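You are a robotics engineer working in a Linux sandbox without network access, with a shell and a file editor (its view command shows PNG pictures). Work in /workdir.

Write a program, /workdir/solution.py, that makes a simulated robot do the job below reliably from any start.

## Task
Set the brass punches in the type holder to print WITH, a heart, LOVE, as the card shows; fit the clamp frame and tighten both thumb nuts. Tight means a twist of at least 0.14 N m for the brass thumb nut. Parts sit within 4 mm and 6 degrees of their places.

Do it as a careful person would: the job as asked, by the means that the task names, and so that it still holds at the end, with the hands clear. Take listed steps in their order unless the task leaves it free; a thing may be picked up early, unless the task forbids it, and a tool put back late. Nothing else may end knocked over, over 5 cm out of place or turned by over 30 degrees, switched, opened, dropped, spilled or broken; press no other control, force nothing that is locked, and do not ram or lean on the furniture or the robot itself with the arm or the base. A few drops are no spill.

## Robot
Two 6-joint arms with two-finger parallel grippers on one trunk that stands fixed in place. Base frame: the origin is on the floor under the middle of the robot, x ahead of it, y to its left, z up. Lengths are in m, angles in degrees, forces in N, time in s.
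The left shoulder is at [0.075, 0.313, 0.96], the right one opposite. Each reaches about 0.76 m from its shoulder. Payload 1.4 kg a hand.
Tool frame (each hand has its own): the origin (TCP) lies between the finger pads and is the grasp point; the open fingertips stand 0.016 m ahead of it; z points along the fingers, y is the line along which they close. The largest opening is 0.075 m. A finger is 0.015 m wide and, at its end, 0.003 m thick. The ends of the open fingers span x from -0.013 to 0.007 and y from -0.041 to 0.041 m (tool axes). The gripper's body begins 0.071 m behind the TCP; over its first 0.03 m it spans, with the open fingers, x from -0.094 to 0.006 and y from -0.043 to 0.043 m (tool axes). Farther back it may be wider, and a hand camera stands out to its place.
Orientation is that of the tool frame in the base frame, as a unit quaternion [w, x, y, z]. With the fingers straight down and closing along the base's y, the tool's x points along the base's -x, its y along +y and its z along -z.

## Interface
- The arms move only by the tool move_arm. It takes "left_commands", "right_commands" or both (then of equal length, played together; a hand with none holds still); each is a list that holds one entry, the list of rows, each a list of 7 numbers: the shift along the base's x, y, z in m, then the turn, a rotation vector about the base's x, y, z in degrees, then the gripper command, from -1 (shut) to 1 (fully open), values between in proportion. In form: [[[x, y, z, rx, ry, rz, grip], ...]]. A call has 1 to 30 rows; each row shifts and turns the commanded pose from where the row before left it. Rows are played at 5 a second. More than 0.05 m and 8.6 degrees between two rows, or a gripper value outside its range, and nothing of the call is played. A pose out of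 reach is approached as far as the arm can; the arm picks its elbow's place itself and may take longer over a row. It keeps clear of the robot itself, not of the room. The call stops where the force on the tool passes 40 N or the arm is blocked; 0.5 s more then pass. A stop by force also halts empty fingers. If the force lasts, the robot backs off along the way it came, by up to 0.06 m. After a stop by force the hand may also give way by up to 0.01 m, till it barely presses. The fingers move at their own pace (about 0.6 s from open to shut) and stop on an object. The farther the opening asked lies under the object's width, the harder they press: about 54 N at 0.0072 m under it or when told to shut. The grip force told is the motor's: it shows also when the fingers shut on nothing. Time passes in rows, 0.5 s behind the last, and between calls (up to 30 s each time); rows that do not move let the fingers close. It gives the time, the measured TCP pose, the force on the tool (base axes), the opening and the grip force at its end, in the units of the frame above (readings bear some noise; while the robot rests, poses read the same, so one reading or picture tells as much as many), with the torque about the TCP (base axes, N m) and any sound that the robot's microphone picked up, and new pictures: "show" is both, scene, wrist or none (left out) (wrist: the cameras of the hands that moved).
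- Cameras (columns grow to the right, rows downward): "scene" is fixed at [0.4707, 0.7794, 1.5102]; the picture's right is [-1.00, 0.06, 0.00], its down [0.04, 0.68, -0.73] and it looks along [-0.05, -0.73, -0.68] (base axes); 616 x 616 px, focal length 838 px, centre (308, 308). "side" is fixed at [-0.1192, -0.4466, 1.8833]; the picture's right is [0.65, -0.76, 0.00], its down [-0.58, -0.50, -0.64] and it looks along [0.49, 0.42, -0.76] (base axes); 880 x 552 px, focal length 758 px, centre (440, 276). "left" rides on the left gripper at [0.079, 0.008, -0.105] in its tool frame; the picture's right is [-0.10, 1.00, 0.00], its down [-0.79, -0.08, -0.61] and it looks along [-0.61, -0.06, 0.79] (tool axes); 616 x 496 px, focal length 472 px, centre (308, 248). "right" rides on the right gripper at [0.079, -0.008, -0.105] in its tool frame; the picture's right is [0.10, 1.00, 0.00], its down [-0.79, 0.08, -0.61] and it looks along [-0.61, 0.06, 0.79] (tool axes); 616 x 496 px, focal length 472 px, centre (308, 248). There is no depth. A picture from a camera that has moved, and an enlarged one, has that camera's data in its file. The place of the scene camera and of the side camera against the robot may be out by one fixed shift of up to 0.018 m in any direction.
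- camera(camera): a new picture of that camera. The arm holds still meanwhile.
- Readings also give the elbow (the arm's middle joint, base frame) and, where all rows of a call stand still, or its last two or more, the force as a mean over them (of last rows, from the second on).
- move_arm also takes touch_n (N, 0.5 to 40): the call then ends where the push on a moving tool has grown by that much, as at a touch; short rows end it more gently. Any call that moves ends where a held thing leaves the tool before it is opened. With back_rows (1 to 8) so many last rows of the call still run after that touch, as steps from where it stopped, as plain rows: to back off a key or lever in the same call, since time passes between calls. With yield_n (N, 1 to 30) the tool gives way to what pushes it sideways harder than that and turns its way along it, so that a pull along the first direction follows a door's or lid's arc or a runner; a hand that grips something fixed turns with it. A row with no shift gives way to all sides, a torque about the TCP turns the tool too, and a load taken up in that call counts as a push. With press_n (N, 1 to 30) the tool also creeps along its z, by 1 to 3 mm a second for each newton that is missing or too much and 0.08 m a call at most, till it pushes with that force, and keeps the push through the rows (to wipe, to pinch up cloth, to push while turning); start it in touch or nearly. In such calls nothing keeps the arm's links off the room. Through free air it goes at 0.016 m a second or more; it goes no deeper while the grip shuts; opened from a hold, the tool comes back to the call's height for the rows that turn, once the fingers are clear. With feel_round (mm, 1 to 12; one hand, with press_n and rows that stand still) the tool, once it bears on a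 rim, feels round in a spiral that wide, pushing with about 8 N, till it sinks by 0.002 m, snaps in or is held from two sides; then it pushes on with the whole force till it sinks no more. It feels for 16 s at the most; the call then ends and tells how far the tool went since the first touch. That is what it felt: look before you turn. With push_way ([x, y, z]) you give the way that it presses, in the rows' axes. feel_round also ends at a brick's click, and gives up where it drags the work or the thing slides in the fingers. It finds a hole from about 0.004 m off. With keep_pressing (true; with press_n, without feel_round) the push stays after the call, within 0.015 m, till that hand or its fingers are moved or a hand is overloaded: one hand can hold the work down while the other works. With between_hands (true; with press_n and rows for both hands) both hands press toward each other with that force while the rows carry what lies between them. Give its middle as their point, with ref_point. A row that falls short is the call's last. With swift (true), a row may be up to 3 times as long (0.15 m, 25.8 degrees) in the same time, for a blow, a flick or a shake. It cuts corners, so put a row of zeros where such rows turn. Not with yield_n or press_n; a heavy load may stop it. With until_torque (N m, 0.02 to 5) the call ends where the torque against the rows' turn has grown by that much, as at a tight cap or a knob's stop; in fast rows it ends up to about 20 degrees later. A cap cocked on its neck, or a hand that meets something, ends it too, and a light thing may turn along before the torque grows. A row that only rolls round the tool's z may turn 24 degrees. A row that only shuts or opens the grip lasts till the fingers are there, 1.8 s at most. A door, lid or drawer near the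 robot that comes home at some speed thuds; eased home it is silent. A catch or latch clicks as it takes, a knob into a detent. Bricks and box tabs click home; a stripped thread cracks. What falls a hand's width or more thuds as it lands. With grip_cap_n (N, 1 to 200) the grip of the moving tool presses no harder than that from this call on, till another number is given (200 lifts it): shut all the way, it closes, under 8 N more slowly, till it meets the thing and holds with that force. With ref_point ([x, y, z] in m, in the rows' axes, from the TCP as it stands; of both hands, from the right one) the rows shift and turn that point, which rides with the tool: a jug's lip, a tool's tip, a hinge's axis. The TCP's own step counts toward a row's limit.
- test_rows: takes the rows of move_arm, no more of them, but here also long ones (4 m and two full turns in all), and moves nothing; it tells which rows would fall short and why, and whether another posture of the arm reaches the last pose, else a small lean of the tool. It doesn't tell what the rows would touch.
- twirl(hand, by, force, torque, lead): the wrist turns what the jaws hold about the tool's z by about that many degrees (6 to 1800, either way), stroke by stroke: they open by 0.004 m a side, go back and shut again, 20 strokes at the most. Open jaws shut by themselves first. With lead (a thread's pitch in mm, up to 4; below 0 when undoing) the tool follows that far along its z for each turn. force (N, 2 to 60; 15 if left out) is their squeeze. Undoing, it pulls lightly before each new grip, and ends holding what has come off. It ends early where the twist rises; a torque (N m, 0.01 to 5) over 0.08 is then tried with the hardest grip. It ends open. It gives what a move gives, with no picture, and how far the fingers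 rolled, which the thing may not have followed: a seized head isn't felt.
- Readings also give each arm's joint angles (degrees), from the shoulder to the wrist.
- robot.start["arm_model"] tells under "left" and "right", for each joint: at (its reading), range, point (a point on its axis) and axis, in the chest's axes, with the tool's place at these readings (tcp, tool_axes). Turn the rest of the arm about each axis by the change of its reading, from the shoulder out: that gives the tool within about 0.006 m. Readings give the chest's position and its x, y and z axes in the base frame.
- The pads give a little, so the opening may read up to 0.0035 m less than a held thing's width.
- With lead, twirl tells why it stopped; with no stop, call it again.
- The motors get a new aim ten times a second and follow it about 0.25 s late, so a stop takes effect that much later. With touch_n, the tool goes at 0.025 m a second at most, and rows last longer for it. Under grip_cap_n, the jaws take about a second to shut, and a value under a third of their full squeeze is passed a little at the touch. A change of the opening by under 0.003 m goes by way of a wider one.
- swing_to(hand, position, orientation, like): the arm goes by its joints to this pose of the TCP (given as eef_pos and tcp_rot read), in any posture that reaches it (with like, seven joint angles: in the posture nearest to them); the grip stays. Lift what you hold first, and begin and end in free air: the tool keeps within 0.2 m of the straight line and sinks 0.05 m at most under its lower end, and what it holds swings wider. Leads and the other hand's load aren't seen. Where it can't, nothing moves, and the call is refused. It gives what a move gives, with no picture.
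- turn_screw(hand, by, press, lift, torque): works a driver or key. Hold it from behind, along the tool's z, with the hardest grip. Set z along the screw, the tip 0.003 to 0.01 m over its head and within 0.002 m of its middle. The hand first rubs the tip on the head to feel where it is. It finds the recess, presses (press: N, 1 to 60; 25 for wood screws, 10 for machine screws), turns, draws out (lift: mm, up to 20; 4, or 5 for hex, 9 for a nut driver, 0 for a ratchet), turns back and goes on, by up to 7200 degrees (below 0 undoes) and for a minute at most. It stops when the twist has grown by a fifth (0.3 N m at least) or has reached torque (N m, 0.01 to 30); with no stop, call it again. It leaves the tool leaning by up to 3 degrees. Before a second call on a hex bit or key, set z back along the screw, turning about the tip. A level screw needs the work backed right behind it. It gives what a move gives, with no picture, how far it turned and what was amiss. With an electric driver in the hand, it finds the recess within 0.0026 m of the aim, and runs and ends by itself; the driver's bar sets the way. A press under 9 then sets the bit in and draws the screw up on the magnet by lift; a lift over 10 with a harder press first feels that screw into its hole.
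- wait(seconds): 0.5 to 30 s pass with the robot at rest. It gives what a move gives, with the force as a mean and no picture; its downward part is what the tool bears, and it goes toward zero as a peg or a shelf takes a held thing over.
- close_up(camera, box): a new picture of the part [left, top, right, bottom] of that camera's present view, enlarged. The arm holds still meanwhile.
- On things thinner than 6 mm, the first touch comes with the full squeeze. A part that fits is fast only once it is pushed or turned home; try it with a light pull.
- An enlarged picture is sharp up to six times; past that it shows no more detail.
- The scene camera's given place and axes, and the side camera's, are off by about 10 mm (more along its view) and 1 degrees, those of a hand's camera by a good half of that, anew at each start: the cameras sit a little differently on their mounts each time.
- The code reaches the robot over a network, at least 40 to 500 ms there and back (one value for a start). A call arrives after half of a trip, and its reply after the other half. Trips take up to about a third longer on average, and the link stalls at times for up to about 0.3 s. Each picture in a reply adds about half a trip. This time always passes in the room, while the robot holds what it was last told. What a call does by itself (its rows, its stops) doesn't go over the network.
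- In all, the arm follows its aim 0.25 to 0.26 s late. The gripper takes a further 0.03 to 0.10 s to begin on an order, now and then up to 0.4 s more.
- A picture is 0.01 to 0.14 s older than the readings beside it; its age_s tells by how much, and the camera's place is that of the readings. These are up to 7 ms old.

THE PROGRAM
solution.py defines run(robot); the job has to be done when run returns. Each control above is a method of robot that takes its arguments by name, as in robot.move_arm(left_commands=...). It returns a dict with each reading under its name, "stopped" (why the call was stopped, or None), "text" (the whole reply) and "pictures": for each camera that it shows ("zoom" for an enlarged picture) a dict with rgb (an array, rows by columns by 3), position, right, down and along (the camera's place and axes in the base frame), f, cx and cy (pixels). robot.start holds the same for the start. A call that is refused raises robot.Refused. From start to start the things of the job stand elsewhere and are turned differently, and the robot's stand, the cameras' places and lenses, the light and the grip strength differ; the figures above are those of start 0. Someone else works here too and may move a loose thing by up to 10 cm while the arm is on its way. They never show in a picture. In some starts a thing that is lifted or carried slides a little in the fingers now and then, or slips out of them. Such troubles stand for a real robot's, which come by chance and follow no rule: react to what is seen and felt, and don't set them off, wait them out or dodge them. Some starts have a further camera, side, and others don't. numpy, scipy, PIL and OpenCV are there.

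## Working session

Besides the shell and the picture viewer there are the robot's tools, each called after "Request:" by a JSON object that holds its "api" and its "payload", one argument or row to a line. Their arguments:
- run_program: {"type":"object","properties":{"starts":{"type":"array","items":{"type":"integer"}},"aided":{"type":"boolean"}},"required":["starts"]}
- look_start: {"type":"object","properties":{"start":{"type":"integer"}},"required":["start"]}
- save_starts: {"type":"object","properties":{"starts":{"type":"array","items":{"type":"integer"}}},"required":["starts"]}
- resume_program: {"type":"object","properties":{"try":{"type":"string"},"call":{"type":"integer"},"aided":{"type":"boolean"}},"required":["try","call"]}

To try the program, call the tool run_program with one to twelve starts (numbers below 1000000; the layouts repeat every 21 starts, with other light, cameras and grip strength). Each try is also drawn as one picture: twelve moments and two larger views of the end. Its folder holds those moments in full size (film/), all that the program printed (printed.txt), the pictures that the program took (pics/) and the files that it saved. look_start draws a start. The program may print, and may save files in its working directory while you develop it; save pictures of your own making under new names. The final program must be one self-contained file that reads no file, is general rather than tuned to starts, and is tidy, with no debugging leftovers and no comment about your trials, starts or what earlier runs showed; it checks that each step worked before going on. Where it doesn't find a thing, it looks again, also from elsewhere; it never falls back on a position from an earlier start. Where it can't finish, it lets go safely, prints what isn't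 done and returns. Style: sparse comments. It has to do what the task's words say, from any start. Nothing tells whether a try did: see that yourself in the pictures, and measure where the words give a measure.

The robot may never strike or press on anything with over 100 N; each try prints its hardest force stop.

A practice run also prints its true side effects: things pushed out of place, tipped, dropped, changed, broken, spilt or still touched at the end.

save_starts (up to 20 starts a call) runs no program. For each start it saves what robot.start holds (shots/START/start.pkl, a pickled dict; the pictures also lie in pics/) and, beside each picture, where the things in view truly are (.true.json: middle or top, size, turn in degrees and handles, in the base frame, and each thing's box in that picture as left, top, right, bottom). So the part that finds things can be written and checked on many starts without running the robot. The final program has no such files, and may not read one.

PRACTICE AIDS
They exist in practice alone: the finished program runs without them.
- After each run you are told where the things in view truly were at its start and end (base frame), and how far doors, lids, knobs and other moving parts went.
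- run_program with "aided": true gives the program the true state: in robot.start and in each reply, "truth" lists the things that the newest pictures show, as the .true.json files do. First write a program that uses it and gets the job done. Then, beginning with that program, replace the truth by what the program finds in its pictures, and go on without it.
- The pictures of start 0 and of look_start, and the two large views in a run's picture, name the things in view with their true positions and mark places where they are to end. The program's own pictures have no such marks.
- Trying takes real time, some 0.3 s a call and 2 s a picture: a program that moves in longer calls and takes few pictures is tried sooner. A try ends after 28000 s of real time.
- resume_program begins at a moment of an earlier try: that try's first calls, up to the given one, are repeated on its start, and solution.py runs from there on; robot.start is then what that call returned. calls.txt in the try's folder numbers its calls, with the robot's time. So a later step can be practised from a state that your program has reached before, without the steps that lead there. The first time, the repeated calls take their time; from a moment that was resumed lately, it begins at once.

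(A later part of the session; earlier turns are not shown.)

```bash
cd /workdir && cat src/h_job.py
```

```text
# ---------------------------------------------------------------- the job

SNUG, TIGHT = 0.17, 0.22
NUT_GRIP, THREAD_START, PITCH = tips_at(0, 0, 3, 0), 27.5, 1.0
SLIDES = [shift(x, 0, z) @ about(0.011 * Z, turn(Y, angle))
          for angle, z, x in grid([0, -10, 10, -22, 22], [0, 0.002, 0.005], [0, -0.002, 0.002])[1:]]
ASIDE = np.r_[np.zeros((2, 2)), circle(0, 1, 0, 6)[[0, 3, 1, 4, 2, 5], :2]] * MM
FACE, HOLES = 0.024 * Z, A([-STUD * X, STUD * X]) * MM


def seated(seat, goal):
    off = abs(apply(seat, FACE) - apply(goal, FACE))
    return (off < A([4, 1.8, 2.8]) * MM).all() and norm(rotvec(seat @ inv(goal))) < 12


class Job:
    def __init__(self, robot):
        self.robot, self.world = robot, World(robot)
        self.map, self.planner, self.right = self.world.map, Planner(self.world), self.world.arms["right"]
        self.row, self.seats, self.nuts, self.origin = [], [], {}, None
        self.twists, self.misses = collections.Counter(), collections.Counter()

    def loose(self, shape):
        """The loose things that are, or may be, of a shape; the likeliest first."""
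        known = self.world.get(shape)
        if known or shape.radius > 0.03:
            return [known] * bool(known)
        maybe = [t for t in self.map.things if t.shape is shape or (shape.glyph and t.shape.glyph and not t.named)]
        return sorted(maybe, key=lambda t: abs(width_of(t.shape) - width_of(shape)) + 0.0005 * t.moves)

    def find(self, shape):
        for _ in range(3):
            if not self.loose(shape):
                self.world.survey(lambda: self.loose(shape))
        if not self.loose(shape):
            raise Trouble("a part is nowhere to be seen")
        return self.loose(shape)[0]

    def look(self, arm, thing):
        """Measures a thing afresh with a hand's camera; gives the view, or None if it does not show there."""
        if thing not in self.map.things:
            return None
        self.map.loosen(thing, [0.002, 0.002, 0.0003, 0, 0, 0.0005 / thing.shape.radius])
        view = self.world.scan(arm.side, thing.middle, 0.05)
        return view if thing in view.seen else None

    def look_again(self, arm, thing):
        """Looks from higher up, and for a thing that does not show there, all round."""
        arm.travel(arm.within_reach([shift(z=0.05) @ arm.pose], 1)[0])
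        view = self.look(arm, thing)
        if not view:
            self.map.remove(thing)
            self.world.scan(arm.side)
        return view

    def check_hold(self, arm, view):
        """Measures how the held thing sits in the fingers; tells whether it could."""
        tool = self.world.aim(view).hand.T
        slid = [tool @ slide @ arm.in_hand for slide in SLIDES]
        for freedom in (PINCHED, LOOSE):
            T = self.world.measure(view, arm.held, slid, freedom, tool[:3, :3])
            if T is not None:
                arm.in_hand = inv(tool) @ T
                return True
        return False

    # ------------------------------------------------------------ picking up and setting down

    def take(self, thing, plan):
        arm, grasp = plan.arm, plan.grasp
        back, failure = shift(z=-HOVER * (1 if small(thing) else 1.5)), (thing, arm, grasp.kind)
        self.planner.failures[failure] += 0.02
        arm.asked = plan.spread if small(thing) else 0.075
        arm.travel(thing.T @ grasp.pick @ back)
        if not self.look(arm, thing):
            self.planner.failures[failure] += 0.4
            self.look_again(arm, thing)
            return False
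        goal, arm.asked = thing.T @ grasp.pick, plan.spread
        off = between(arm.pose, goal @ back)
        if norm(off[:3]) > 0.008 or norm(off[3:]) > 0.1 or arm.reach(goal) < -3 or np.isinf(
                self.planner.crowding(thing, goal, grasp.width, plan.spread, 0.0005)):
            return False
        if arm.go(goal @ shift(z=-0.028), within=1.5) and arm.go(goal, within=(0.8, 1, 0.7)):
            arm.grip(0)
            if max(0.003, grasp.width - 0.006) < arm.opening < grasp.width + 0.009:
                self.map.remove(thing)
                self.origin = plan._replace(release=arm.pose @ inv(grasp.hold))
                arm.held, arm.in_hand, arm.least = thing, inv(grasp.hold), max(0.002, grasp.width - 0.0075)
                arm.push(0.028 * Z, step=0.007)
                arm.ahead = STILL
                return True
            arm.grip(plan.spread)
        self.planner.failures[failure] += 0.5
        arm.go(goal @ back)
        return False

    def let_go(self, arm, gap=0.01):
        thing, arm.held = arm.held, None
        thing.T = arm.pose @ arm.in_hand
        arm.grip(min(0.075, arm.opening + 0.002 + gap))
        arm.go(arm.pose @ shift(z=-HOVER), step=0.008)
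        return thing

    def set_down(self, plan, floor=TABLE):
        arm, thing = plan.arm, plan.arm.held
        arm.travel(shift(z=0.035) @ plan.release @ plan.grasp.hold)
        view = self.world.scan(arm.side, apply(plan.release, thing.shape.middle), 0.05)
        self.check_hold(arm, view)
        tools = [plan.release @ inv(arm.in_hand), plan.release @ plan.grasp.hold]
        tools = [grounded(thing.shape, tool @ arm.in_hand, floor - 0.0003) @ inv(arm.in_hand) for tool in tools]
        tool = tools[int(np.isinf(strain(arm, shift(z=0.002) @ tools[0])))]
        arm.go(shift(z=0.01) @ tool, within=3)
        arm.go(tool, 0.004, (3, 3, 1), 2)
        T = self.let_go(arm).T
        self.map.put(thing, flat(*T[:2, 3], heading(T[:3, 0]), floor) if tilt(T) < 45 else T)
        self.look(arm, thing)

    def put_back(self):
        self.set_down(self.origin, max(TABLE, apply(self.origin.release, self.origin.arm.held.shape.corners)[:, 2].min()))

    def shuttle(self, thing):
        """Brings a small thing a step nearer to being fitted; if it is hemmed in, a neighbour goes first."""
        spares = [shape for name, shape in PUNCHES.items() if name not in ROW]
        others = [t for t in self.map.things if small(t) and t is not thing and t.moves < 6
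                  and not (t.named and t.shape in spares) and norm(t.middle - thing.middle) < 0.16]
        for each in [thing] + sorted(others, key=lambda t: norm(t.middle - thing.middle) + 0.1 * t.moves):
            plan = each.moves < 9 and self.planner.shuttle(each)
            if plan:
                if self.take(each, plan):
                    each.moves += 1
                    self.set_down(plan)
                return
        raise Trouble("a part cannot be taken where it lies")

    def fetch(self, thing):
        """Takes a small thing as it is needed for fitting, or works toward that; tells whether it is in the hand."""
        ready = tilt(thing.T) < 14 and (thing.named or thing.shape is NUT)
        plans = self.planner.holds(self.right, thing, fitting_grasps(thing.shape)) if ready else []
        if plans and plans[0].cost < 1:
            return self.take(thing, plans[0])
        self.shuttle(thing)
        return False

    # ------------------------------------------------------------ the steps

    def bring_holder(self, holder):
        planner = self.planner
        loose, (crowded,) = planner.in_the_way(planner.bench.T[None])
        if crowded.any():
            return self.shuttle(loose[crowded.argmax()])
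        plan = planner.transfer(holder, planner.bench.T)
        if not plan:
            raise Trouble("the holder cannot be brought within reach")
        if self.take(holder, plan):
            self.set_down(plan)

    def read_seat(self, view, holder, punch):
        """Where a punch of the row sits as a view shows it, or None if it is not seated there."""
        T, goal = self.world.measure(self.world.aim(view), punch), self.world.fitted[punch]
        if T is None or not seated(inv(holder.T) @ T, goal):
            return None
        face = view.on_plane(view.project(apply(T, FACE)), apply(punch.T, FACE)[2])
        return shift(apply(inv(holder.T), face)[0] - goal[0, 3]) @ goal

    def sight(self, arm, holder):
        """Measures the holder, the end of its row and the held part in one view; tells whether the holder is there."""
        view = self.look(arm, holder)
        if view:
            self.check_hold(arm, view)
            for punch in self.row[-1:] * (holder.shape is HOLDER):
                seat = self.read_seat(view, holder, punch)
                if seat is not None:
                    self.world.fitted[punch] = seat
        return bool(view)

    @staticmethod
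    def seat(arm, holder, goal, rim, spread):
        """Lowers the held part past a rim onto a pose in the holder; if it lands on the rim, it is tried beside."""
        height = lambda: (inv(holder.T) @ arm.pose @ arm.in_hand - goal)[2, 3]
        for aside in ASIDE * spread:
            arm.go(holder.T @ shift(*aside, rim + 0.002) @ goal @ inv(arm.in_hand), 0.005, (0.6, 0.45, 1.3))
            for _ in range(2):
                arm.push(-(height() + 0.0005) * Z)
                if height() < 0.0015 or arm.force[2] > 6:
                    break
            if height() < 0.45 * rim:
                return True
        return False

    def set_punch(self, punch, holder):
        arm, fitted, width = self.right, self.world.fitted, width_of(punch.shape)
        flip = turn(Z, 0 if arm.in_hand[0, 0] > 0 else 180)
        gap = 0.0022 if len(self.row) < len(ROW) - 1 else 0.0013

        def goal(back, up=0.0):
            end = fitted[self.row[-1]][0, 3] - width_of(self.row[-1].shape) / 2 if self.row else POCKET_END * MM
            return shift(end - width / 2 - back, 0, POCKET_FLOOR * MM + up) @ flip

        tool = lambda back, up: holder.T @ goal(back, up) @ inv(arm.in_hand)
        arm.travel(tool(0.005, 0.034))
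        for _ in range(2):
            if not self.sight(arm, holder) or arm.reach(tool(0, 0)) < -2 or tilt(tool(0, 0)) < 160:
                break
            arm.go(tool(0.005, 0.028), within=1.5)
            arm.go(tool(gap + 0.0015, 0.009), within=2)
            self.sight(arm, holder)
            if self.seat(arm, holder, goal(gap), 0.0056, (0.5, 0.8)):
                self.pack(arm, holder, goal(0))
                self.let_go(arm, 0.008)
                return self.confirm_punch(punch, holder, goal(0))
            arm.go(tool(0.005, 0.034))
        self.put_back()

    @staticmethod
    def pack(arm, holder, goal):
        """Slides the held punch up to its neighbour, and so closes the row."""
        lack = lambda: goal[0, 3] - (inv(holder.T) @ arm.pose @ arm.in_hand)[0, 3]
        arm.push(0.001 * Z + (np.clip(lack(), 0, 0.004) + 0.003) * holder.T[:3, 0], step=0.0015)
        for _ in range(2):
            if lack() > -0.0005:
                arm.push(0.0015 * holder.T[:3, 0])

    def confirm_punch(self, punch, holder, goal):
        self.map.put(punch, punch.T, 0.0015)
        if not self.look(self.right, punch) and not self.look_again(self.right, punch):
            return
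        seat = inv(holder.T) @ punch.T
        if seated(seat, goal):
            self.map.remove(punch)
            self.world.fitted[punch] = shift(apply(seat, FACE)[0] - goal[0, 3]) @ goal
            self.row.append(punch)

    def check_row(self, holder):
        """Reads the whole row over; from a punch that is amiss on, it has to be set anew."""
        world, found = self.world, {}
        for x, y, z in ((25, 0, 70), (-35, 0, 70), (0, 8, 85), (-50, -8, 60), (35, -8, 60)):
            self.right.travel(holder.T @ tips_at(x, y, z, 180))
            view = self.look(self.right, holder)
            for punch in (p for p in self.row if view and p not in found and view.inside(p.middle, 70)):
                seat = self.read_seat(view, holder, punch)
                if seat is not None:
                    found[punch] = seat
            if len(found) == len(ROW):
                self.seats, world.fitted = [(punch.shape, found[punch]) for punch in self.row], {}
                holder.shape = world.base = holder_shape(self.seats, kind=HOLDER)
                return
        if not view:
            return self.look_again(self.right, holder)
        while any(punch not in found for punch in self.row):
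            punch = self.row.pop()
            self.map.put(punch, holder.T @ world.fitted.pop(punch))
        world.scan("right")

    def fit_frame(self, frame, holder):
        seat = shift(z=FRAME_SEAT * MM)
        plan = self.planner.transfer(frame, holder.T @ shift(z=0.004) @ seat)
        if not plan:
            raise Trouble("the frame cannot be brought onto the holder")
        if not self.take(frame, plan):
            return
        arm = plan.arm
        tool = lambda up: holder.T @ shift(z=up) @ seat @ inv(arm.in_hand)
        arm.travel(tool(0.04))
        for _ in range(2):
            if not self.sight(arm, holder):
                break
            arm.go(tool(0.026), within=1.5)
            self.sight(arm, holder)
            arm.go(tool(0.0205), within=(1.2, 0.7, 1.5))
            if self.seat(arm, holder, shift(z=0.007) @ seat, 0.007, (1.6, 0.7)):
                arm.push(-(arm.pose - tool(0.001))[2, 3] * Z)
                self.let_go(arm, 0.012)
                return self.confirm_frame(arm, frame, holder, seat)
            arm.go(tool(0.035))
        self.put_back()

    def confirm_frame(self, arm, frame, holder, seat):
        world = self.world
        view = self.look(arm, holder) or world.view(arm.side)
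        frame.T = holder.T @ seat
        raised = [frame.T @ shift(z=z) @ turn(Y, pitch) for z, pitch in ((0.007, 4), (0.007, -4), (0.015, 0))]
        for freedom in (ROCKING, LOOSE):
            T = world.measure(view, frame, raised, freedom, holder.T[:3, :3])
            if T is not None:
                if norm(apply(T, HOLES) - apply(frame.T, HOLES), axis=1).max() < 0.0045:
                    world.clamped = True
                    holder.shape = world.base = holder_shape(self.seats, True, HOLDER)
                else:
                    frame.floor = None
                    self.map.put(frame, T)
                return

    # ------------------------------------------------------------ the nuts

    def stroke(self, holder, stud, height):
        """A nut's poses along the longest turn that the hand can give it on a stud."""
        at = lambda angles: holder.T @ shift(stud * MM, 0, height * MM) @ turn(Z, -angles)
        angles = np.arange(0, 720, 3)
        tools = at(angles) @ NUT_GRIP
        free = np.minimum(self.right.reach(tools), self.right.reach(tools @ shift(z=-HOVER))) > 5
        free &= self.world.room_for_hand(tools, 0.034) > -0.005
        best = max(np.split(angles, np.flatnonzero(~free)), key=len)[1:]
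        if len(best) < 15:
            raise Trouble("there is no room to turn a nut")
        best = np.linspace(best[0], best[-1], len(best) // 4 + 2)
        return pose(np.outer(best[0] - best, Z) * PITCH * MM / 360) @ at(best)

    def mount(self, nut, stud):
        self.map.remove(nut)
        self.nuts[stud], self.twists[stud], self.misses[stud] = nut, 0, 0
        self.world.fitted[nut] = shift(stud * MM, 0, THREAD_START * MM)

    def bring_nut(self, nut, holder):
        free = [stud for stud in (STUD, -STUD) if stud not in self.nuts]
        for stud in free:
            if norm(place(inv(holder.T) @ nut.T)[:2] - [stud * MM, 0]) < 0.004 and tilt(nut.T) < 10:
                return self.mount(nut, stud)
        if self.fetch(nut):
            self.start_nut(nut, holder, free[0])

    def start_nut(self, nut, holder, stud):
        """Sets the held nut on a stud and turns it, till a light pull shows that the thread has it."""
        arm = self.right

        def poses(up):
            way = self.stroke(holder, stud, THREAD_START + up) @ turn(Z, heading((NUT_GRIP @ arm.in_hand)[:3, 0]))
            return way[len(way) // 2 - 1:]

        for _ in range(3):
            arm.travel(poses(24)[0] @ inv(arm.in_hand))
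            if not self.sight(arm, holder) or tilt(arm.in_hand) < 165:
                break
            arm.go(poses(9)[0] @ inv(arm.in_hand), within=1.5)
            self.sight(arm, holder)
            self.seat(arm, holder, inv(holder.T) @ poses(-1)[0], 0.0035, 1.8)
            arm.follow(poses(-2)[1:] @ inv(arm.in_hand), until_torque=TIGHT)
            low = arm.pose
            arm.follow([shift(z=0.007) @ low], 0.003)
            if (arm.pose - low)[2, 3] / MM + arm.force[2] / 2 < -0.5:
                arm.follow([low], 0.003)
                self.let_go(arm, 0.012)
                return self.mount(nut, stud)
            arm.go(shift(z=0.02) @ low)
        self.put_back()

    def sight_nut(self, holder, stud):
        """Measures a nut on its stud, and by it the holder if too little of that shows; tells whether it is there."""
        world, nut = self.world, self.nuts[stud]
        self.map.loosen(holder, [0.002, 0.002, 0, 0, 0, 0.01])
        view = world.view("right")
        seen = world.track(view, holder)
        fit = refit(world.aim(view), NUT, [nut.T], 0.008, nut, A([0.003, 0.003, 0.002, 0.02, 0.02, 0.02]))
        world.last_fit, world.last_seen = fit, seen
        if fit.support < 0.55:
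            return False
        off = place(fit.T) - place(nut.T)
        if not seen:
            holder.T = shift(*off[:2]) @ holder.T
        world.fitted[nut][2, 3] = np.clip(world.fitted[nut][2, 3] + off[2], NUT_SEAT * MM, STUD_TOP * MM)
        return True

    def turn_nut(self, holder, stud):
        """Gives a nut one stroke: briskly while it runs down, and once it bears, slowly till it is tight."""
        arm, snug = self.right, self.twists[stud] > 0
        tools = lambda: np.array_split(self.stroke(holder, stud, NUT_SEAT) @ NUT_GRIP, 1 + 2 * snug)[int(snug)]
        arm.asked = 0.034
        arm.travel(tools()[0] @ shift(z=-HOVER))
        if not self.sight_nut(holder, stud):
            self.misses[stud] += 1
            self.look_again(arm, holder)
            if self.misses[stud] > 2:
                del self.world.fitted[self.nuts.pop(stud)]
            return
        way, stopped = tools(), None
        if arm.go(way[0] @ shift(z=-0.02), within=2) and arm.go(way[0], within=(0.8, 1.2, 1.2), tries=3):
            arm.grip(0)
            if abs(arm.opening - 0.021) < 0.003:
                reply = arm.follow(way[1:], spin=2 if snug else 13, until_torque=TIGHT if snug else SNUG)
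                self.misses[stud], stopped = 0, reply["stopped"]
            arm.grip(0.034)
        arm.go(arm.pose @ shift(z=-HOVER))
        bears = stopped and "torque" in stopped and self.world.fitted[self.nuts[stud]][2, 3] < (NUT_SEAT + 3.5) * MM
        self.twists[stud] = self.twists[stud] + 1 if bears else 0

    def step(self):
        """Does the next thing that is needed; tells whether there was any."""
        world, planner = self.world, self.planner
        holder = self.find(HOLDER)
        off_bench = lambda: not planner.bench or gap_between(HOLDER, holder.T, planner.bench.T) > 0.015
        if off_bench():
            if not world.clamped:
                self.find(FRAME)
            planner.choose_bench()
        if off_bench():
            self.bring_holder(holder)
        elif len(self.row) < len(ROW):
            punch = self.find(PUNCHES[ROW[len(self.row)]])
            if self.fetch(punch):
                self.set_punch(punch, holder)
        elif holder.shape is HOLDER:
            self.check_row(holder)
        elif not world.clamped:
            self.fit_frame(self.find(FRAME), holder)
        elif len(self.nuts) < 2:
            self.bring_nut(self.find(NUT), holder)
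        elif min(self.twists[stud] for stud in self.nuts) < 3:
            self.turn_nut(holder, min(self.nuts, key=lambda stud: self.twists[stud]))
        else:
            return False
        return True

    def recover(self):
        for arm in self.world.arms.values():
            if arm.held:
                arm.held = None
                arm.travel(shift(z=0.04) @ arm.pose)
                arm.grip(0.075)
                self.world.scan(arm.side)

    def begin(self):
        for arm in self.world.arms.values():
            self.world.calibrate(arm)
        self.world.chart_table(self.world.survey())

    def work(self, more=lambda: True):
        for _ in range(150):
            try:
                if not more() or not self.step():
                    return
            except Slipped:
                self.recover()
```

```bash
cd /workdir && cat src/e_arm.py src/f_world.py
```

```text
# ---------------------------------------------------------------- arms

class Trouble(Exception):
    pass


class Slipped(Trouble):
    pass


DEGREES = np.repeat([1, 180 / np.pi], 3)
STILL = np.zeros(6)


class Arm:
    """Moves one hand between true poses."""

    def __init__(self, world, side):
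        self.world, self.robot, self.map, self.side = world, world.robot, world.map, side
        self.held, self.in_hand, self.least, self.asked, self.read, self.ahead = None, None, 0.0, 0.075, None, STILL
        self.note(self.robot.start)
        self.given_mount = self.mount = inv(self.read) @ camera_of(self.robot.start["pictures"][side])
        outward = np.sign(SHOULDER[side][1])
        self.home = tool_at(SHOULDER[side] + [0.2, 0.1 * outward, 0.02], 25 * outward)

    def note(self, reply):
        turned = Rotation.from_quat(np.roll(reply[self.side + "_tcp_rot"], -1)).as_matrix()
        before, self.read = self.read, pose(reply[self.side + "_eef_pos"], turned)
        self.opening, self.force = reply[self.side + "_opening"], A(reply[self.side + "_force"])
        if before is not None:
            self.map.moved(self.side, joints(self.side, self.read) - joints(self.side, before))
        return reply

    @property
    def pose(self):
        return self.map.tool(self.side, self.read)

    def reach(self, T):
        return self.map.reach(self.side, T)

    def within_reach(self, poses, margin):
        """The poses, drawn toward the shoulder as far as is needed."""
        poses = np.array(poses)
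        for _ in range(25):
            beyond = self.reach(poses) < margin
            poses[:, :2, 3] += 0.006 * beyond[:, None] * unit(SHOULDER[self.side] - place(poses))[:, :2]
        return poses

    def play(self, rows, **options):
        """Plays rows, and keeps count of how far the commanded pose is ahead of the measured one."""
        aim, grip = nudged(self.read, self.ahead), float(np.clip(self.asked / 0.0375 - 1, -1, 1))
        for first in range(0, len(rows), 30):
            part = rows[first:first + 30]
            commands = {self.side + "_commands": [[[*map(float, row), grip] for row in part]]}
            reply = self.note(self.robot.move_arm(**commands, **options))
            aim = functools.reduce(nudged, A(part) / DEGREES, aim)
            if reply["stopped"] or "out of reach" in reply["text"]:
                aim = self.read
            self.ahead = between(self.read, aim)
            if self.held and self.opening < self.least:
                raise Slipped("the %s hand lost what it held" % self.side)
            if reply["stopped"]:
                break
        return reply

    def follow(self, poses, step=0.045, spin=8.3, **options):
        rows, last = [], nudged(self.read, self.ahead)
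        for T in poses:
            read = self.map.reading_for(self.side, T, self.read)
            d, last = between(last, read) * DEGREES, read
            count = int(max(norm(d[:3]) / step, norm(d[3:]) / spin)) + 1
            rows += [d / count] * count
        return self.play(rows + [STILL], **options, **({"swift": True} if spin > 8.5 else {}))

    def go(self, T, step=0.012, within=8, tries=6):
        """A straight move, corrected till the hand is within some mm in its axes; tells whether nothing held it up."""
        for _ in range(tries):
            stopped = self.follow([T], step)["stopped"]
            off = between(self.pose, T)
            free = not stopped and norm(off[:3]) < 0.008
            swing = abs(off[5]) * (self.held.shape.radius if self.held else 0)
            if not free or (np.maximum(abs(off[:3] @ T[:3, :3]), swing * Y) < A(within) * MM).all():
                break
            self.ahead = STILL
        return free

    def push(self, *shifts, step=0.003):
        """Shifts the commanded pose, whatever the hand touches."""
        counts = (norm(shifts, axis=1) / step).astype(int) + 1
        return self.play([*np.repeat(np.c_[shifts, 0 * A(shifts)] / counts[:, None], counts, 0), STILL])

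    def grip(self, opening):
        self.asked = opening
        return self.play([STILL])

    def route(self, goal):
        """Poses from here to the goal, no higher than is needed to clear what stands on the table."""
        start = self.pose
        q0, q1 = joints(self.side, start), joints(self.side, goal)
        way, turns = norm(place(goal) - place(start)), abs(q1 - q0) / A([6.5] * 5 + [6.5 if self.held else 18])
        best = None
        for rise in (0, 0.02, 0.045, 0.08, 0.13, 0.19):
            t = np.linspace(0, 1, 3 + int(max(*turns, (way + 2.5 * rise) / 0.035)))[:, None]
            edge = min(0.45, rise / (way + 2.5 * rise + 1e-3) + 1e-3)
            s, lift = ramp(t, 0.7 * edge, 1 - 0.7 * edge), rise * ramp(np.minimum(t, 1 - t), 0, edge)
            poses = A([chain(self.side, q)[2] for q in q0 + s * (q1 - q0)])
            poses[:, :3, 3] = place(start) + s * (place(goal) - place(start)) + lift * Z
            poses[1:-1] = self.within_reach(poses[1:-1], min(2, self.reach(goal), self.reach(start)))
            room = self.world.room_for_hand(poses, max(self.opening, self.asked), self.held, self.in_hand)
            lack = (np.minimum(0.02, min(room[0], room[-1]) + 0.1 * np.minimum(t, 1 - t)[:, 0] - 0.002) - room).max()
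            if best is None or lack < best[0]:
                best = lack, [*poses[1:-1], goal]
            if lack <= 0:
                break
        return best[1]

    def sweep(self, goal):
        stopped = self.follow(self.route(goal), spin=8.3 if self.held else 24)["stopped"]
        self.ahead = STILL
        return not stopped

    def travel(self, goal):
        """Goes through free air, with the other hand out of the way."""
        for _ in range(3):
            for other in self.world.arms.values():
                if other is not self and norm(place(other.pose) - place(other.home)) > 0.06:
                    other.sweep(other.home)
            if self.sweep(goal):
                return
            self.go(shift(z=0.02) @ self.pose)
        raise Trouble("the %s arm is blocked" % self.side)


# ---------------------------------------------------------------- finding and keeping track of things

LARGE = {BOARD: (0, range(-45, 136, 4), 0.65, 0.8), FRAME: (0.012, range(-130, -49, 3), 0.62, 0.58),
         HOLDER: (0, range(-130, -49, 3), 0.52, 0.55), CARD: (0, range(-120, -59, 4), 0.55, 0.45)}
LOOSE = np.repeat([0.004, 0.15], 3)
PINCHED, ROCKING = A([[0.003, 0.001, 0.002, 0.002, 0.1, 0.005], [0.003, 0.003, 0.003, 0.003, 0.05, 0.03]])
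CELL, CORNER, CELLS = 0.005, A([0.2, -0.7]), (281, 131)


def gap_between(shape, T0, T1):
    return norm(apply(T0, shape.corners) - apply(T1, shape.corners), axis=1).max()


def small(thing):
    return thing.shape.radius < 0.03


class World:
    def __init__(self, robot):
        self.robot, self.map = robot, Map()
        self.arms = {side: Arm(self, side) for side in SHOULDER}
        self.white, self.dull, self.rest, self.surveys, self.fitted = {}, [], None, 0, {}
        self.base, self.clamped = HOLDER, False
        self.to_edge = self.to_clutter = np.ones(CELLS, np.float32)

    @property
    def holder(self):
        return self.get(HOLDER)

    @property
    def things(self):
        """What lies loose, the frame's rest, and the parts that ride on the holder."""
        holder = self.holder
        for part, seat in self.fitted.items() if holder else ():
            part.T = holder.T @ seat
        return self.map.things + [self.rest] * bool(self.rest) + list(self.fitted) * bool(holder)

    def get(self, shape):
        return next((t for t in self.map.things if t.shape.kind is shape and (t.named or not small(t))), None)

    def aim(self, lens):
        """Gives a lens the best present estimate of its pose."""
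        lens.things, arm = self.things, self.arms.get(lens.name)
        if not arm:
            lens.camera = nudged(lens.given, self.map.of("scene"))
            return lens
        tool = self.map.tool(arm.side, lens.given @ inv(arm.given_mount))
        lens.camera = tool @ pose(R=rot(np.degrees(self.map.of(arm.side)[CAMERA_TURN]))) @ arm.mount
        lens.hand = Thing(gripper(round(lens.opening / MM, 1)), tool)
        if arm.held:
            arm.held.T = tool @ arm.in_hand
            lens.things = self.things + [arm.held]
        return lens

    def view(self, camera, whole=None, around=None, half=0.05):
        if whole is None:
            picture = self.robot.camera(camera=camera)["pictures"][camera]
        else:
            reach_px = whole.size / whole.size[0] * np.clip(half * whole.scale(around), 52, 300)
            middle = np.clip(whole.project(around), reach_px, whole.size - reach_px)
            box = [int(c) for c in (*(middle - reach_px), *(middle + reach_px))]
            picture = self.robot.close_up(camera=camera, box=box)["pictures"]["zoom"]
        view = View(picture, self.white.setdefault(camera, table_white(np.asarray(picture["rgb"]))))
        view.name, view.given = camera, view.camera
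        if camera in self.arms:
            view.opening = self.arms[camera].opening
            view.mask -= view.outline([self.aim(view).hand], int(0.008 * view.f))
        return self.aim(view)

    def calibrate(self, arm):
        """Finds where the fingertips are for the hand's camera; the brightest of several pictures shows them best."""
        inward, brightest, fits = -np.sign(SHOULDER[arm.side][1]), 0, []
        for azimuth, lean in ((25, 0), (5, 5), (15, -10), (35, 15), (-10, 0), (20, 25)):
            arm.travel(self.lookout(arm, inward * azimuth, 0.33, lean))
            picture = self.robot.camera(camera=arm.side)["pictures"][arm.side]
            brightest = np.maximum(brightest, np.asarray(picture["rgb"]))
            self.white[arm.side] = table_white(brightest)
            view = View(dict(picture, rgb=brightest), self.white[arm.side])
            view.camera = arm.given_mount
            fits.append(find_fingers(view, round(arm.opening / MM, 1)))
            if len(fits) > 1 and fits[-1].support > 0.93:
                break
        arm.mount = inv(best_of(fits).T) @ arm.given_mount

    def lookout(self, arm, azimuth, radius, lean, height=0.97):
        return tool_at(SHOULDER[arm.side] * [1, 1, 0] + rot(azimuth * Z) @ [radius, 0, height], azimuth, lean)

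    def record(self, view, thing, fit):
        thing.named |= fit.letter > 0.85
        if thing.shape is NUT:
            fit.T = fit.T @ turn(Z, heading((inv(fit.T) @ thing.T)[:3, 0]))
        self.map.observe(view, thing, fit)
        board, holder = self.get(BOARD), self.holder
        floors = [TABLE]
        if small(thing) and holder and holder.distance(place(thing.T) * [1, 1, 0] + (TABLE + 0.004) * Z) < 0:
            floors = [TABLE + POCKET_FLOOR * MM] * (thing.shape is not NUT)
        elif small(thing) and (not board or board.distance(thing.middle * [1, 1, 0] + TABLE * Z) < 0.01):
            floors = []
        if not small(thing) and thing.floor:
            self.map.settle(thing, thing.floor, np.inf)
        elif small(thing) and floors:
            self.map.settle(thing, floors[0])
        for twin in [t for t in self.map.things if small(t) and small(thing) and t is not thing]:
            if thing.distance(twin.middle) < 0 and twin.distance(thing.middle) < 0:
                self.map.remove(twin)
        if thing.shape is FRAME and thing.floor == TABLE + 0.012:
            self.rest = Thing(REST, thing.T @ shift(z=-0.012))
        self.aim(view)

    def track(self, view, thing, least=0.0):
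        """Fits a known thing again near its place; tells whether it is there."""
        if thing not in self.map.things:
            return False
        radius = np.clip(2.5 * self.map.doubt(view, thing) + 0.005, 0.008, 0.06)
        spin = 2 if not small(thing) else 8
        poses = [about(thing.middle, turn(Z, k * spin)) @ thing.T for k in (0, 1, -1, 2, -2)]
        freedom = np.repeat([0.05, 0.2], 3) if small(thing) else self.map.freedom(view, thing.T)
        fit = refit(view, thing.shape, poses, radius, thing, freedom)
        if small(thing):
            fit = polished(view, fit, thing)
            facing = thing.shape.faces(apply(inv(fit.T), view.eye)) and fit.letter
            good = believable(fit) and (not facing or fit.letter > 0.85)
        else:
            good = fit.support > max(least, LARGE[thing.shape.kind][2] - 0.05) and fit.share > 0.1
        if good:
            self.record(view, thing, fit)
        return good

    def measure(self, view, thing, nudges=(), freedom=LOOSE, axes=np.eye(3)):
        """The pose of a held or fitted part as the view shows it, or None."""
        fits = []
        for T in by_letter(view, thing.shape, thing.T, thing) + [thing.T, *nudges]:
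            fits.append(Fit(view, thing.shape, T, but=thing, freedom=freedom, axes=axes))
            if fits[-1].support > 0.68 + 0.07 * small(thing) and (fits[-1].letter > 0.9 or not thing.shape.glyph):
                break
        fit = best_of(fits)
        self.last_fit = fit
        surprise = 0.12 * (gap_between(thing.shape, fit.T, thing.T) > 0.004)
        return fit.T if fit.support > surprise + (0.4 if fit.letter > 0.85 else 0.55) else None

    def seek_missing(self, view):
        for shape in [BOARD, FRAME] * (not self.clamped) + [self.base, CARD]:
            if not self.get(shape.kind):
                self.seek_large(view, shape)

    def seek_large(self, view, shape):
        height, yaws, support, tint = LARGE[shape.kind]
        mask = view.mask
        view.mask = mask * (1 - view.outline([t for t in self.things if t.shape in (FRAME, BOARD) and shape is self.base]))
        turned = lambda p: [flat(*p[:2], yaw, TABLE + height) for yaw in yaws]
        areas = [(A([0.55, 0]), 0.42)]
        if shape is CARD:
            middles = grid(np.arange(0.45, 0.76, 0.08), np.arange(-0.56, 0.6, 0.08), [TABLE + 0.05])
            found = [search(view, [(shape, T) for T in turned(p)[::2]], p, 0.045, 0.004)[0]
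                     for p in middles[view.inside(middles, 30) & (view.scale(middles) > 1100)]]
            areas = [(place(T), 0.025) for _, _, T in sorted(found, key=lambda f: -f[0])[:2]]
        fits = [refit(view, shape, turned(p), radius, None, self.map.freedom(view, turned(p)[0])) for p, radius in areas]
        view.mask = mask
        fits = [fit for fit in fits if fit.support > support and fit.tint > tint and fit.share > 0.6]
        if fits:
            self.record(view, self.get(shape.kind) or Thing(shape, best_of(fits).T, TABLE + height), best_of(fits))

    def study(self, view, wanted):
        """Accounts for the punches and nuts in a close view; gives those that are seen."""
        visible = [t for t in self.map.things if small(t) and wanted(t.middle) and view.share(t) > 0.6]
        seen = [t for t in sorted(visible, key=lambda t: norm(t.middle - view.eye)) if self.track(view, t)]
        missing, tried = [t for t in visible if t not in seen], []
        while True:
            view.things = [t for t in view.things if t not in missing]
            spots = [p for p in view.brass_spots(self.brassy(view.things)) if wanted(p) and
                     view.inside(p, 0.016 * view.scale(p)) and all(norm(p - q) > 0.006 for q in tried)]
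            if not spots:
                break
            tried.append(spots[0])
            mask = view.mask
            view.mask = mask * (1 - view.outline(self.brassy(view.things)))
            fit = recognise(view, spots[0])
            view.mask = mask
            if not believable(fit) or abs(fit.middle[2] - TABLE - 0.02) > 0.06:
                self.dull.append(spots[0])
                continue
            thing = (fit.letter > 0.85 and self.get(fit.shape)) or self.kin(view, fit, seen)
            missing = [t for t in missing if t is not thing]
            if thing.shape is not fit.shape:
                self.map.remove(thing)
                thing.shape, thing.named = fit.shape, False
            self.record(view, thing, fit)
            seen.append(thing)
        for thing in missing:
            if view.share(thing) > 0.85 and self.gone(view, thing):
                self.map.remove(thing)
        self.aim(view)
        return seen

    def kin(self, view, fit, seen):
        """The known thing that a fit most likely stands for, or else a new one."""
        alike = [t for t in self.map.things if t not in seen and small(t) and (t.shape is NUT) == (fit.shape is NUT)
                 and not (t.named and fit.letter > 0.85)
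                 and norm(t.middle - fit.middle) < 0.015 + 2 * self.map.doubt(view, t)]
        return min(alike, key=lambda t: norm(t.middle - fit.middle), default=Thing(fit.shape, fit.T))

    def gone(self, view, thing):
        return thing in self.map.things and self.map.doubt(view, thing) < 0.008 and self.colour_on(view, thing) < 0.25

    def brassy(self, things):
        rows = [Thing(FULL_ROW, t.T) for t in things if t.shape is self.base is not HOLDER]
        return rows + [t for t in things if small(t) or t.shape is CARD]

    @staticmethod
    def colour_on(view, thing):
        area = view.outline([thing]) * view.mask
        return (getattr(view, thing.shape.colour) * area).sum() / (area.sum() + 1)

    def scan(self, camera, focus=None, radius=0.06):
        """Brings the map up to date with what a camera shows, round a focus or everywhere."""
        view = self.view(camera)
        wanted = lambda p: focus is None or norm((p - focus)[:2]) < radius
        large = [t for t in map(self.get, LARGE) if t and view.share(t) > 0.25
                 and (focus is None or t.distance(focus) < radius)]
        view.seen = [t for t in large if self.track(view, t, 0.76)]
        if focus is None:
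            self.seek_missing(view)
        if focus is not None:
            close = [t for t in self.map.things if small(t) and wanted(t.middle) and view.share(t) > 0.6]
            view.seen += [t for t in close if view.scale(t.middle) > 2200 and self.track(view, t)]
        zoomed = []
        while len(zoomed) < 12:
            doubtful = [t.middle for t in self.map.things if small(t) and t not in view.seen and view.share(t) > 0.7
                        and (focus is not None or self.colour_on(view, t) < 0.25 or self.map.doubt(view, t) > 0.006)]
            strange = [p for p in view.brass_spots(self.brassy(view.things)) if view.inside(p, 0.014 * view.scale(p))
                       and sum(norm(p - q) < 0.02 for q in self.dull) < 2 + self.surveys]
            places = [p for p in doubtful + strange if wanted(p) and view.scale(p) > 500 + 400 * (camera != "scene")
                      and all(norm(view.project(p) - q) > 0.025 * view.scale(p) for q in zoomed)]
            if not places:
                break
            zoomed.append(view.project(places[0]))
            view.seen += self.study(self.view(camera, view, places[0], 0.06), wanted)
            self.aim(view)
        for thing in (t for t in large if t not in view.seen):
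            if self.track(view, thing):
                view.seen.append(thing)
            elif view.share(thing) > 0.7 and thing.shape in (self.base, FRAME):
                self.seek_large(view, thing.shape)
        return view

    def survey(self, done=lambda: False):
        """Looks the table over with every camera, each time from slightly other places."""
        rng, views = np.random.default_rng(self.surveys), []
        for arm in self.arms.values():
            arm.travel(arm.home)
        views.append(self.scan("scene"))
        for side, inward in (("left", -1), ("right", 1)):
            for azimuth, radius, lean in ((40, 0.36, 22), (12, 0.36, 25), (-12, 0.34, 25), (-5, 0.26, 0), (40, 0.27, 0)):
                if done():
                    return views
                jitter = rng.uniform(-1, 1, 3) * [14, 0.03, 6] * (self.surveys > 0)
                self.arms[side].travel(self.lookout(self.arms[side], *A([inward * azimuth, radius, lean]) + jitter))
                views.append(self.scan(side))
        self.surveys += 1
        return views

    def chart_table(self, views):
        """Maps the bare table: its edges, and the things on it that are no part of the job."""
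        cells = np.dstack([*np.meshgrid(*(CORNER[k] + CELL * np.arange(CELLS[1 - k]) for k in (0, 1))),
                           np.full(CELLS, TABLE)])
        votes, weights = np.zeros((2, *CELLS), np.float32)
        for view in map(self.aim, views):
            clear = view.mask * (1 - view.outline(self.things, int(0.006 * view.f / (view.eye[2] - TABLE))))
            weight = sample(clear, view.project(cells), cv2.BORDER_CONSTANT) * (view.scale(cells) / 1000) ** 2
            votes += weight * sample(view.plain, view.project(cells))
            weights += weight
        bare = cv2.morphologyEx(np.uint8(votes > 0.45 * weights), cv2.MORPH_OPEN, np.ones((3, 3)))
        for thing in self.things:
            bare |= thing.distance(cells * [1, 1, 0] + thing.middle[2] * Z) < (0.014 if small(thing) else 0.024)
        _, labels, stats, _ = cv2.connectedComponentsWithStats(bare)
        table = np.zeros(CELLS, np.uint8)
        cv2.fillConvexPoly(table, cv2.convexHull(cv2.findNonZero(np.uint8(labels == 1 + stats[1:, 4].argmax()))), 1)
        self.to_edge = CELL * cv2.distanceTransform(np.pad(table, 1), cv2.DIST_L2, 5)[1:-1, 1:-1]
        clutter = cv2.morphologyEx(np.uint8((bare == 0) & (weights > 0) & (self.to_edge > 0.015)), cv2.MORPH_OPEN,
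                                   np.ones((2, 2)))
        self.to_clutter = CELL * (cv2.distanceTransform(1 - clutter, cv2.DIST_L2, 5) - 1)

    @staticmethod
    def lookup(chart, P):
        i, j = np.moveaxis(((P[..., :2] - CORNER) / CELL).round().astype(int), -1, 0)
        return chart[np.clip(j, 0, CELLS[0] - 1), np.clip(i, 0, CELLS[1] - 1)]

    def room(self, P, but=(), limit=0.03):
        """The distance from each point to the nearest thing, up to a limit."""
        room, low, high = np.full(P.shape[:-1], limit), P.reshape(-1, 3).min(0), P.reshape(-1, 3).max(0)
        for thing in self.things:
            middle, radius = thing.middle, thing.shape.radius + limit
            if thing not in but and norm(middle - np.clip(middle, low, high)) < radius:
                near = np.square(P - middle).sum(-1) < radius ** 2
                room[near] = np.minimum(room[near], thing.distance(P[near]) - 0.012 * (thing.shape is CARD))
        return room

    def room_for_hand(self, poses, opening, held=None, in_hand=None):
        skin = gripper(round(opening / MM)).skin
        if held:
            skin = np.r_[skin, apply(in_hand, held.shape.dots[0][::4])]
        P = apply(A(poses), skin)
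        return np.minimum(self.room(P), P[..., 2] - TABLE).min(-1)
```

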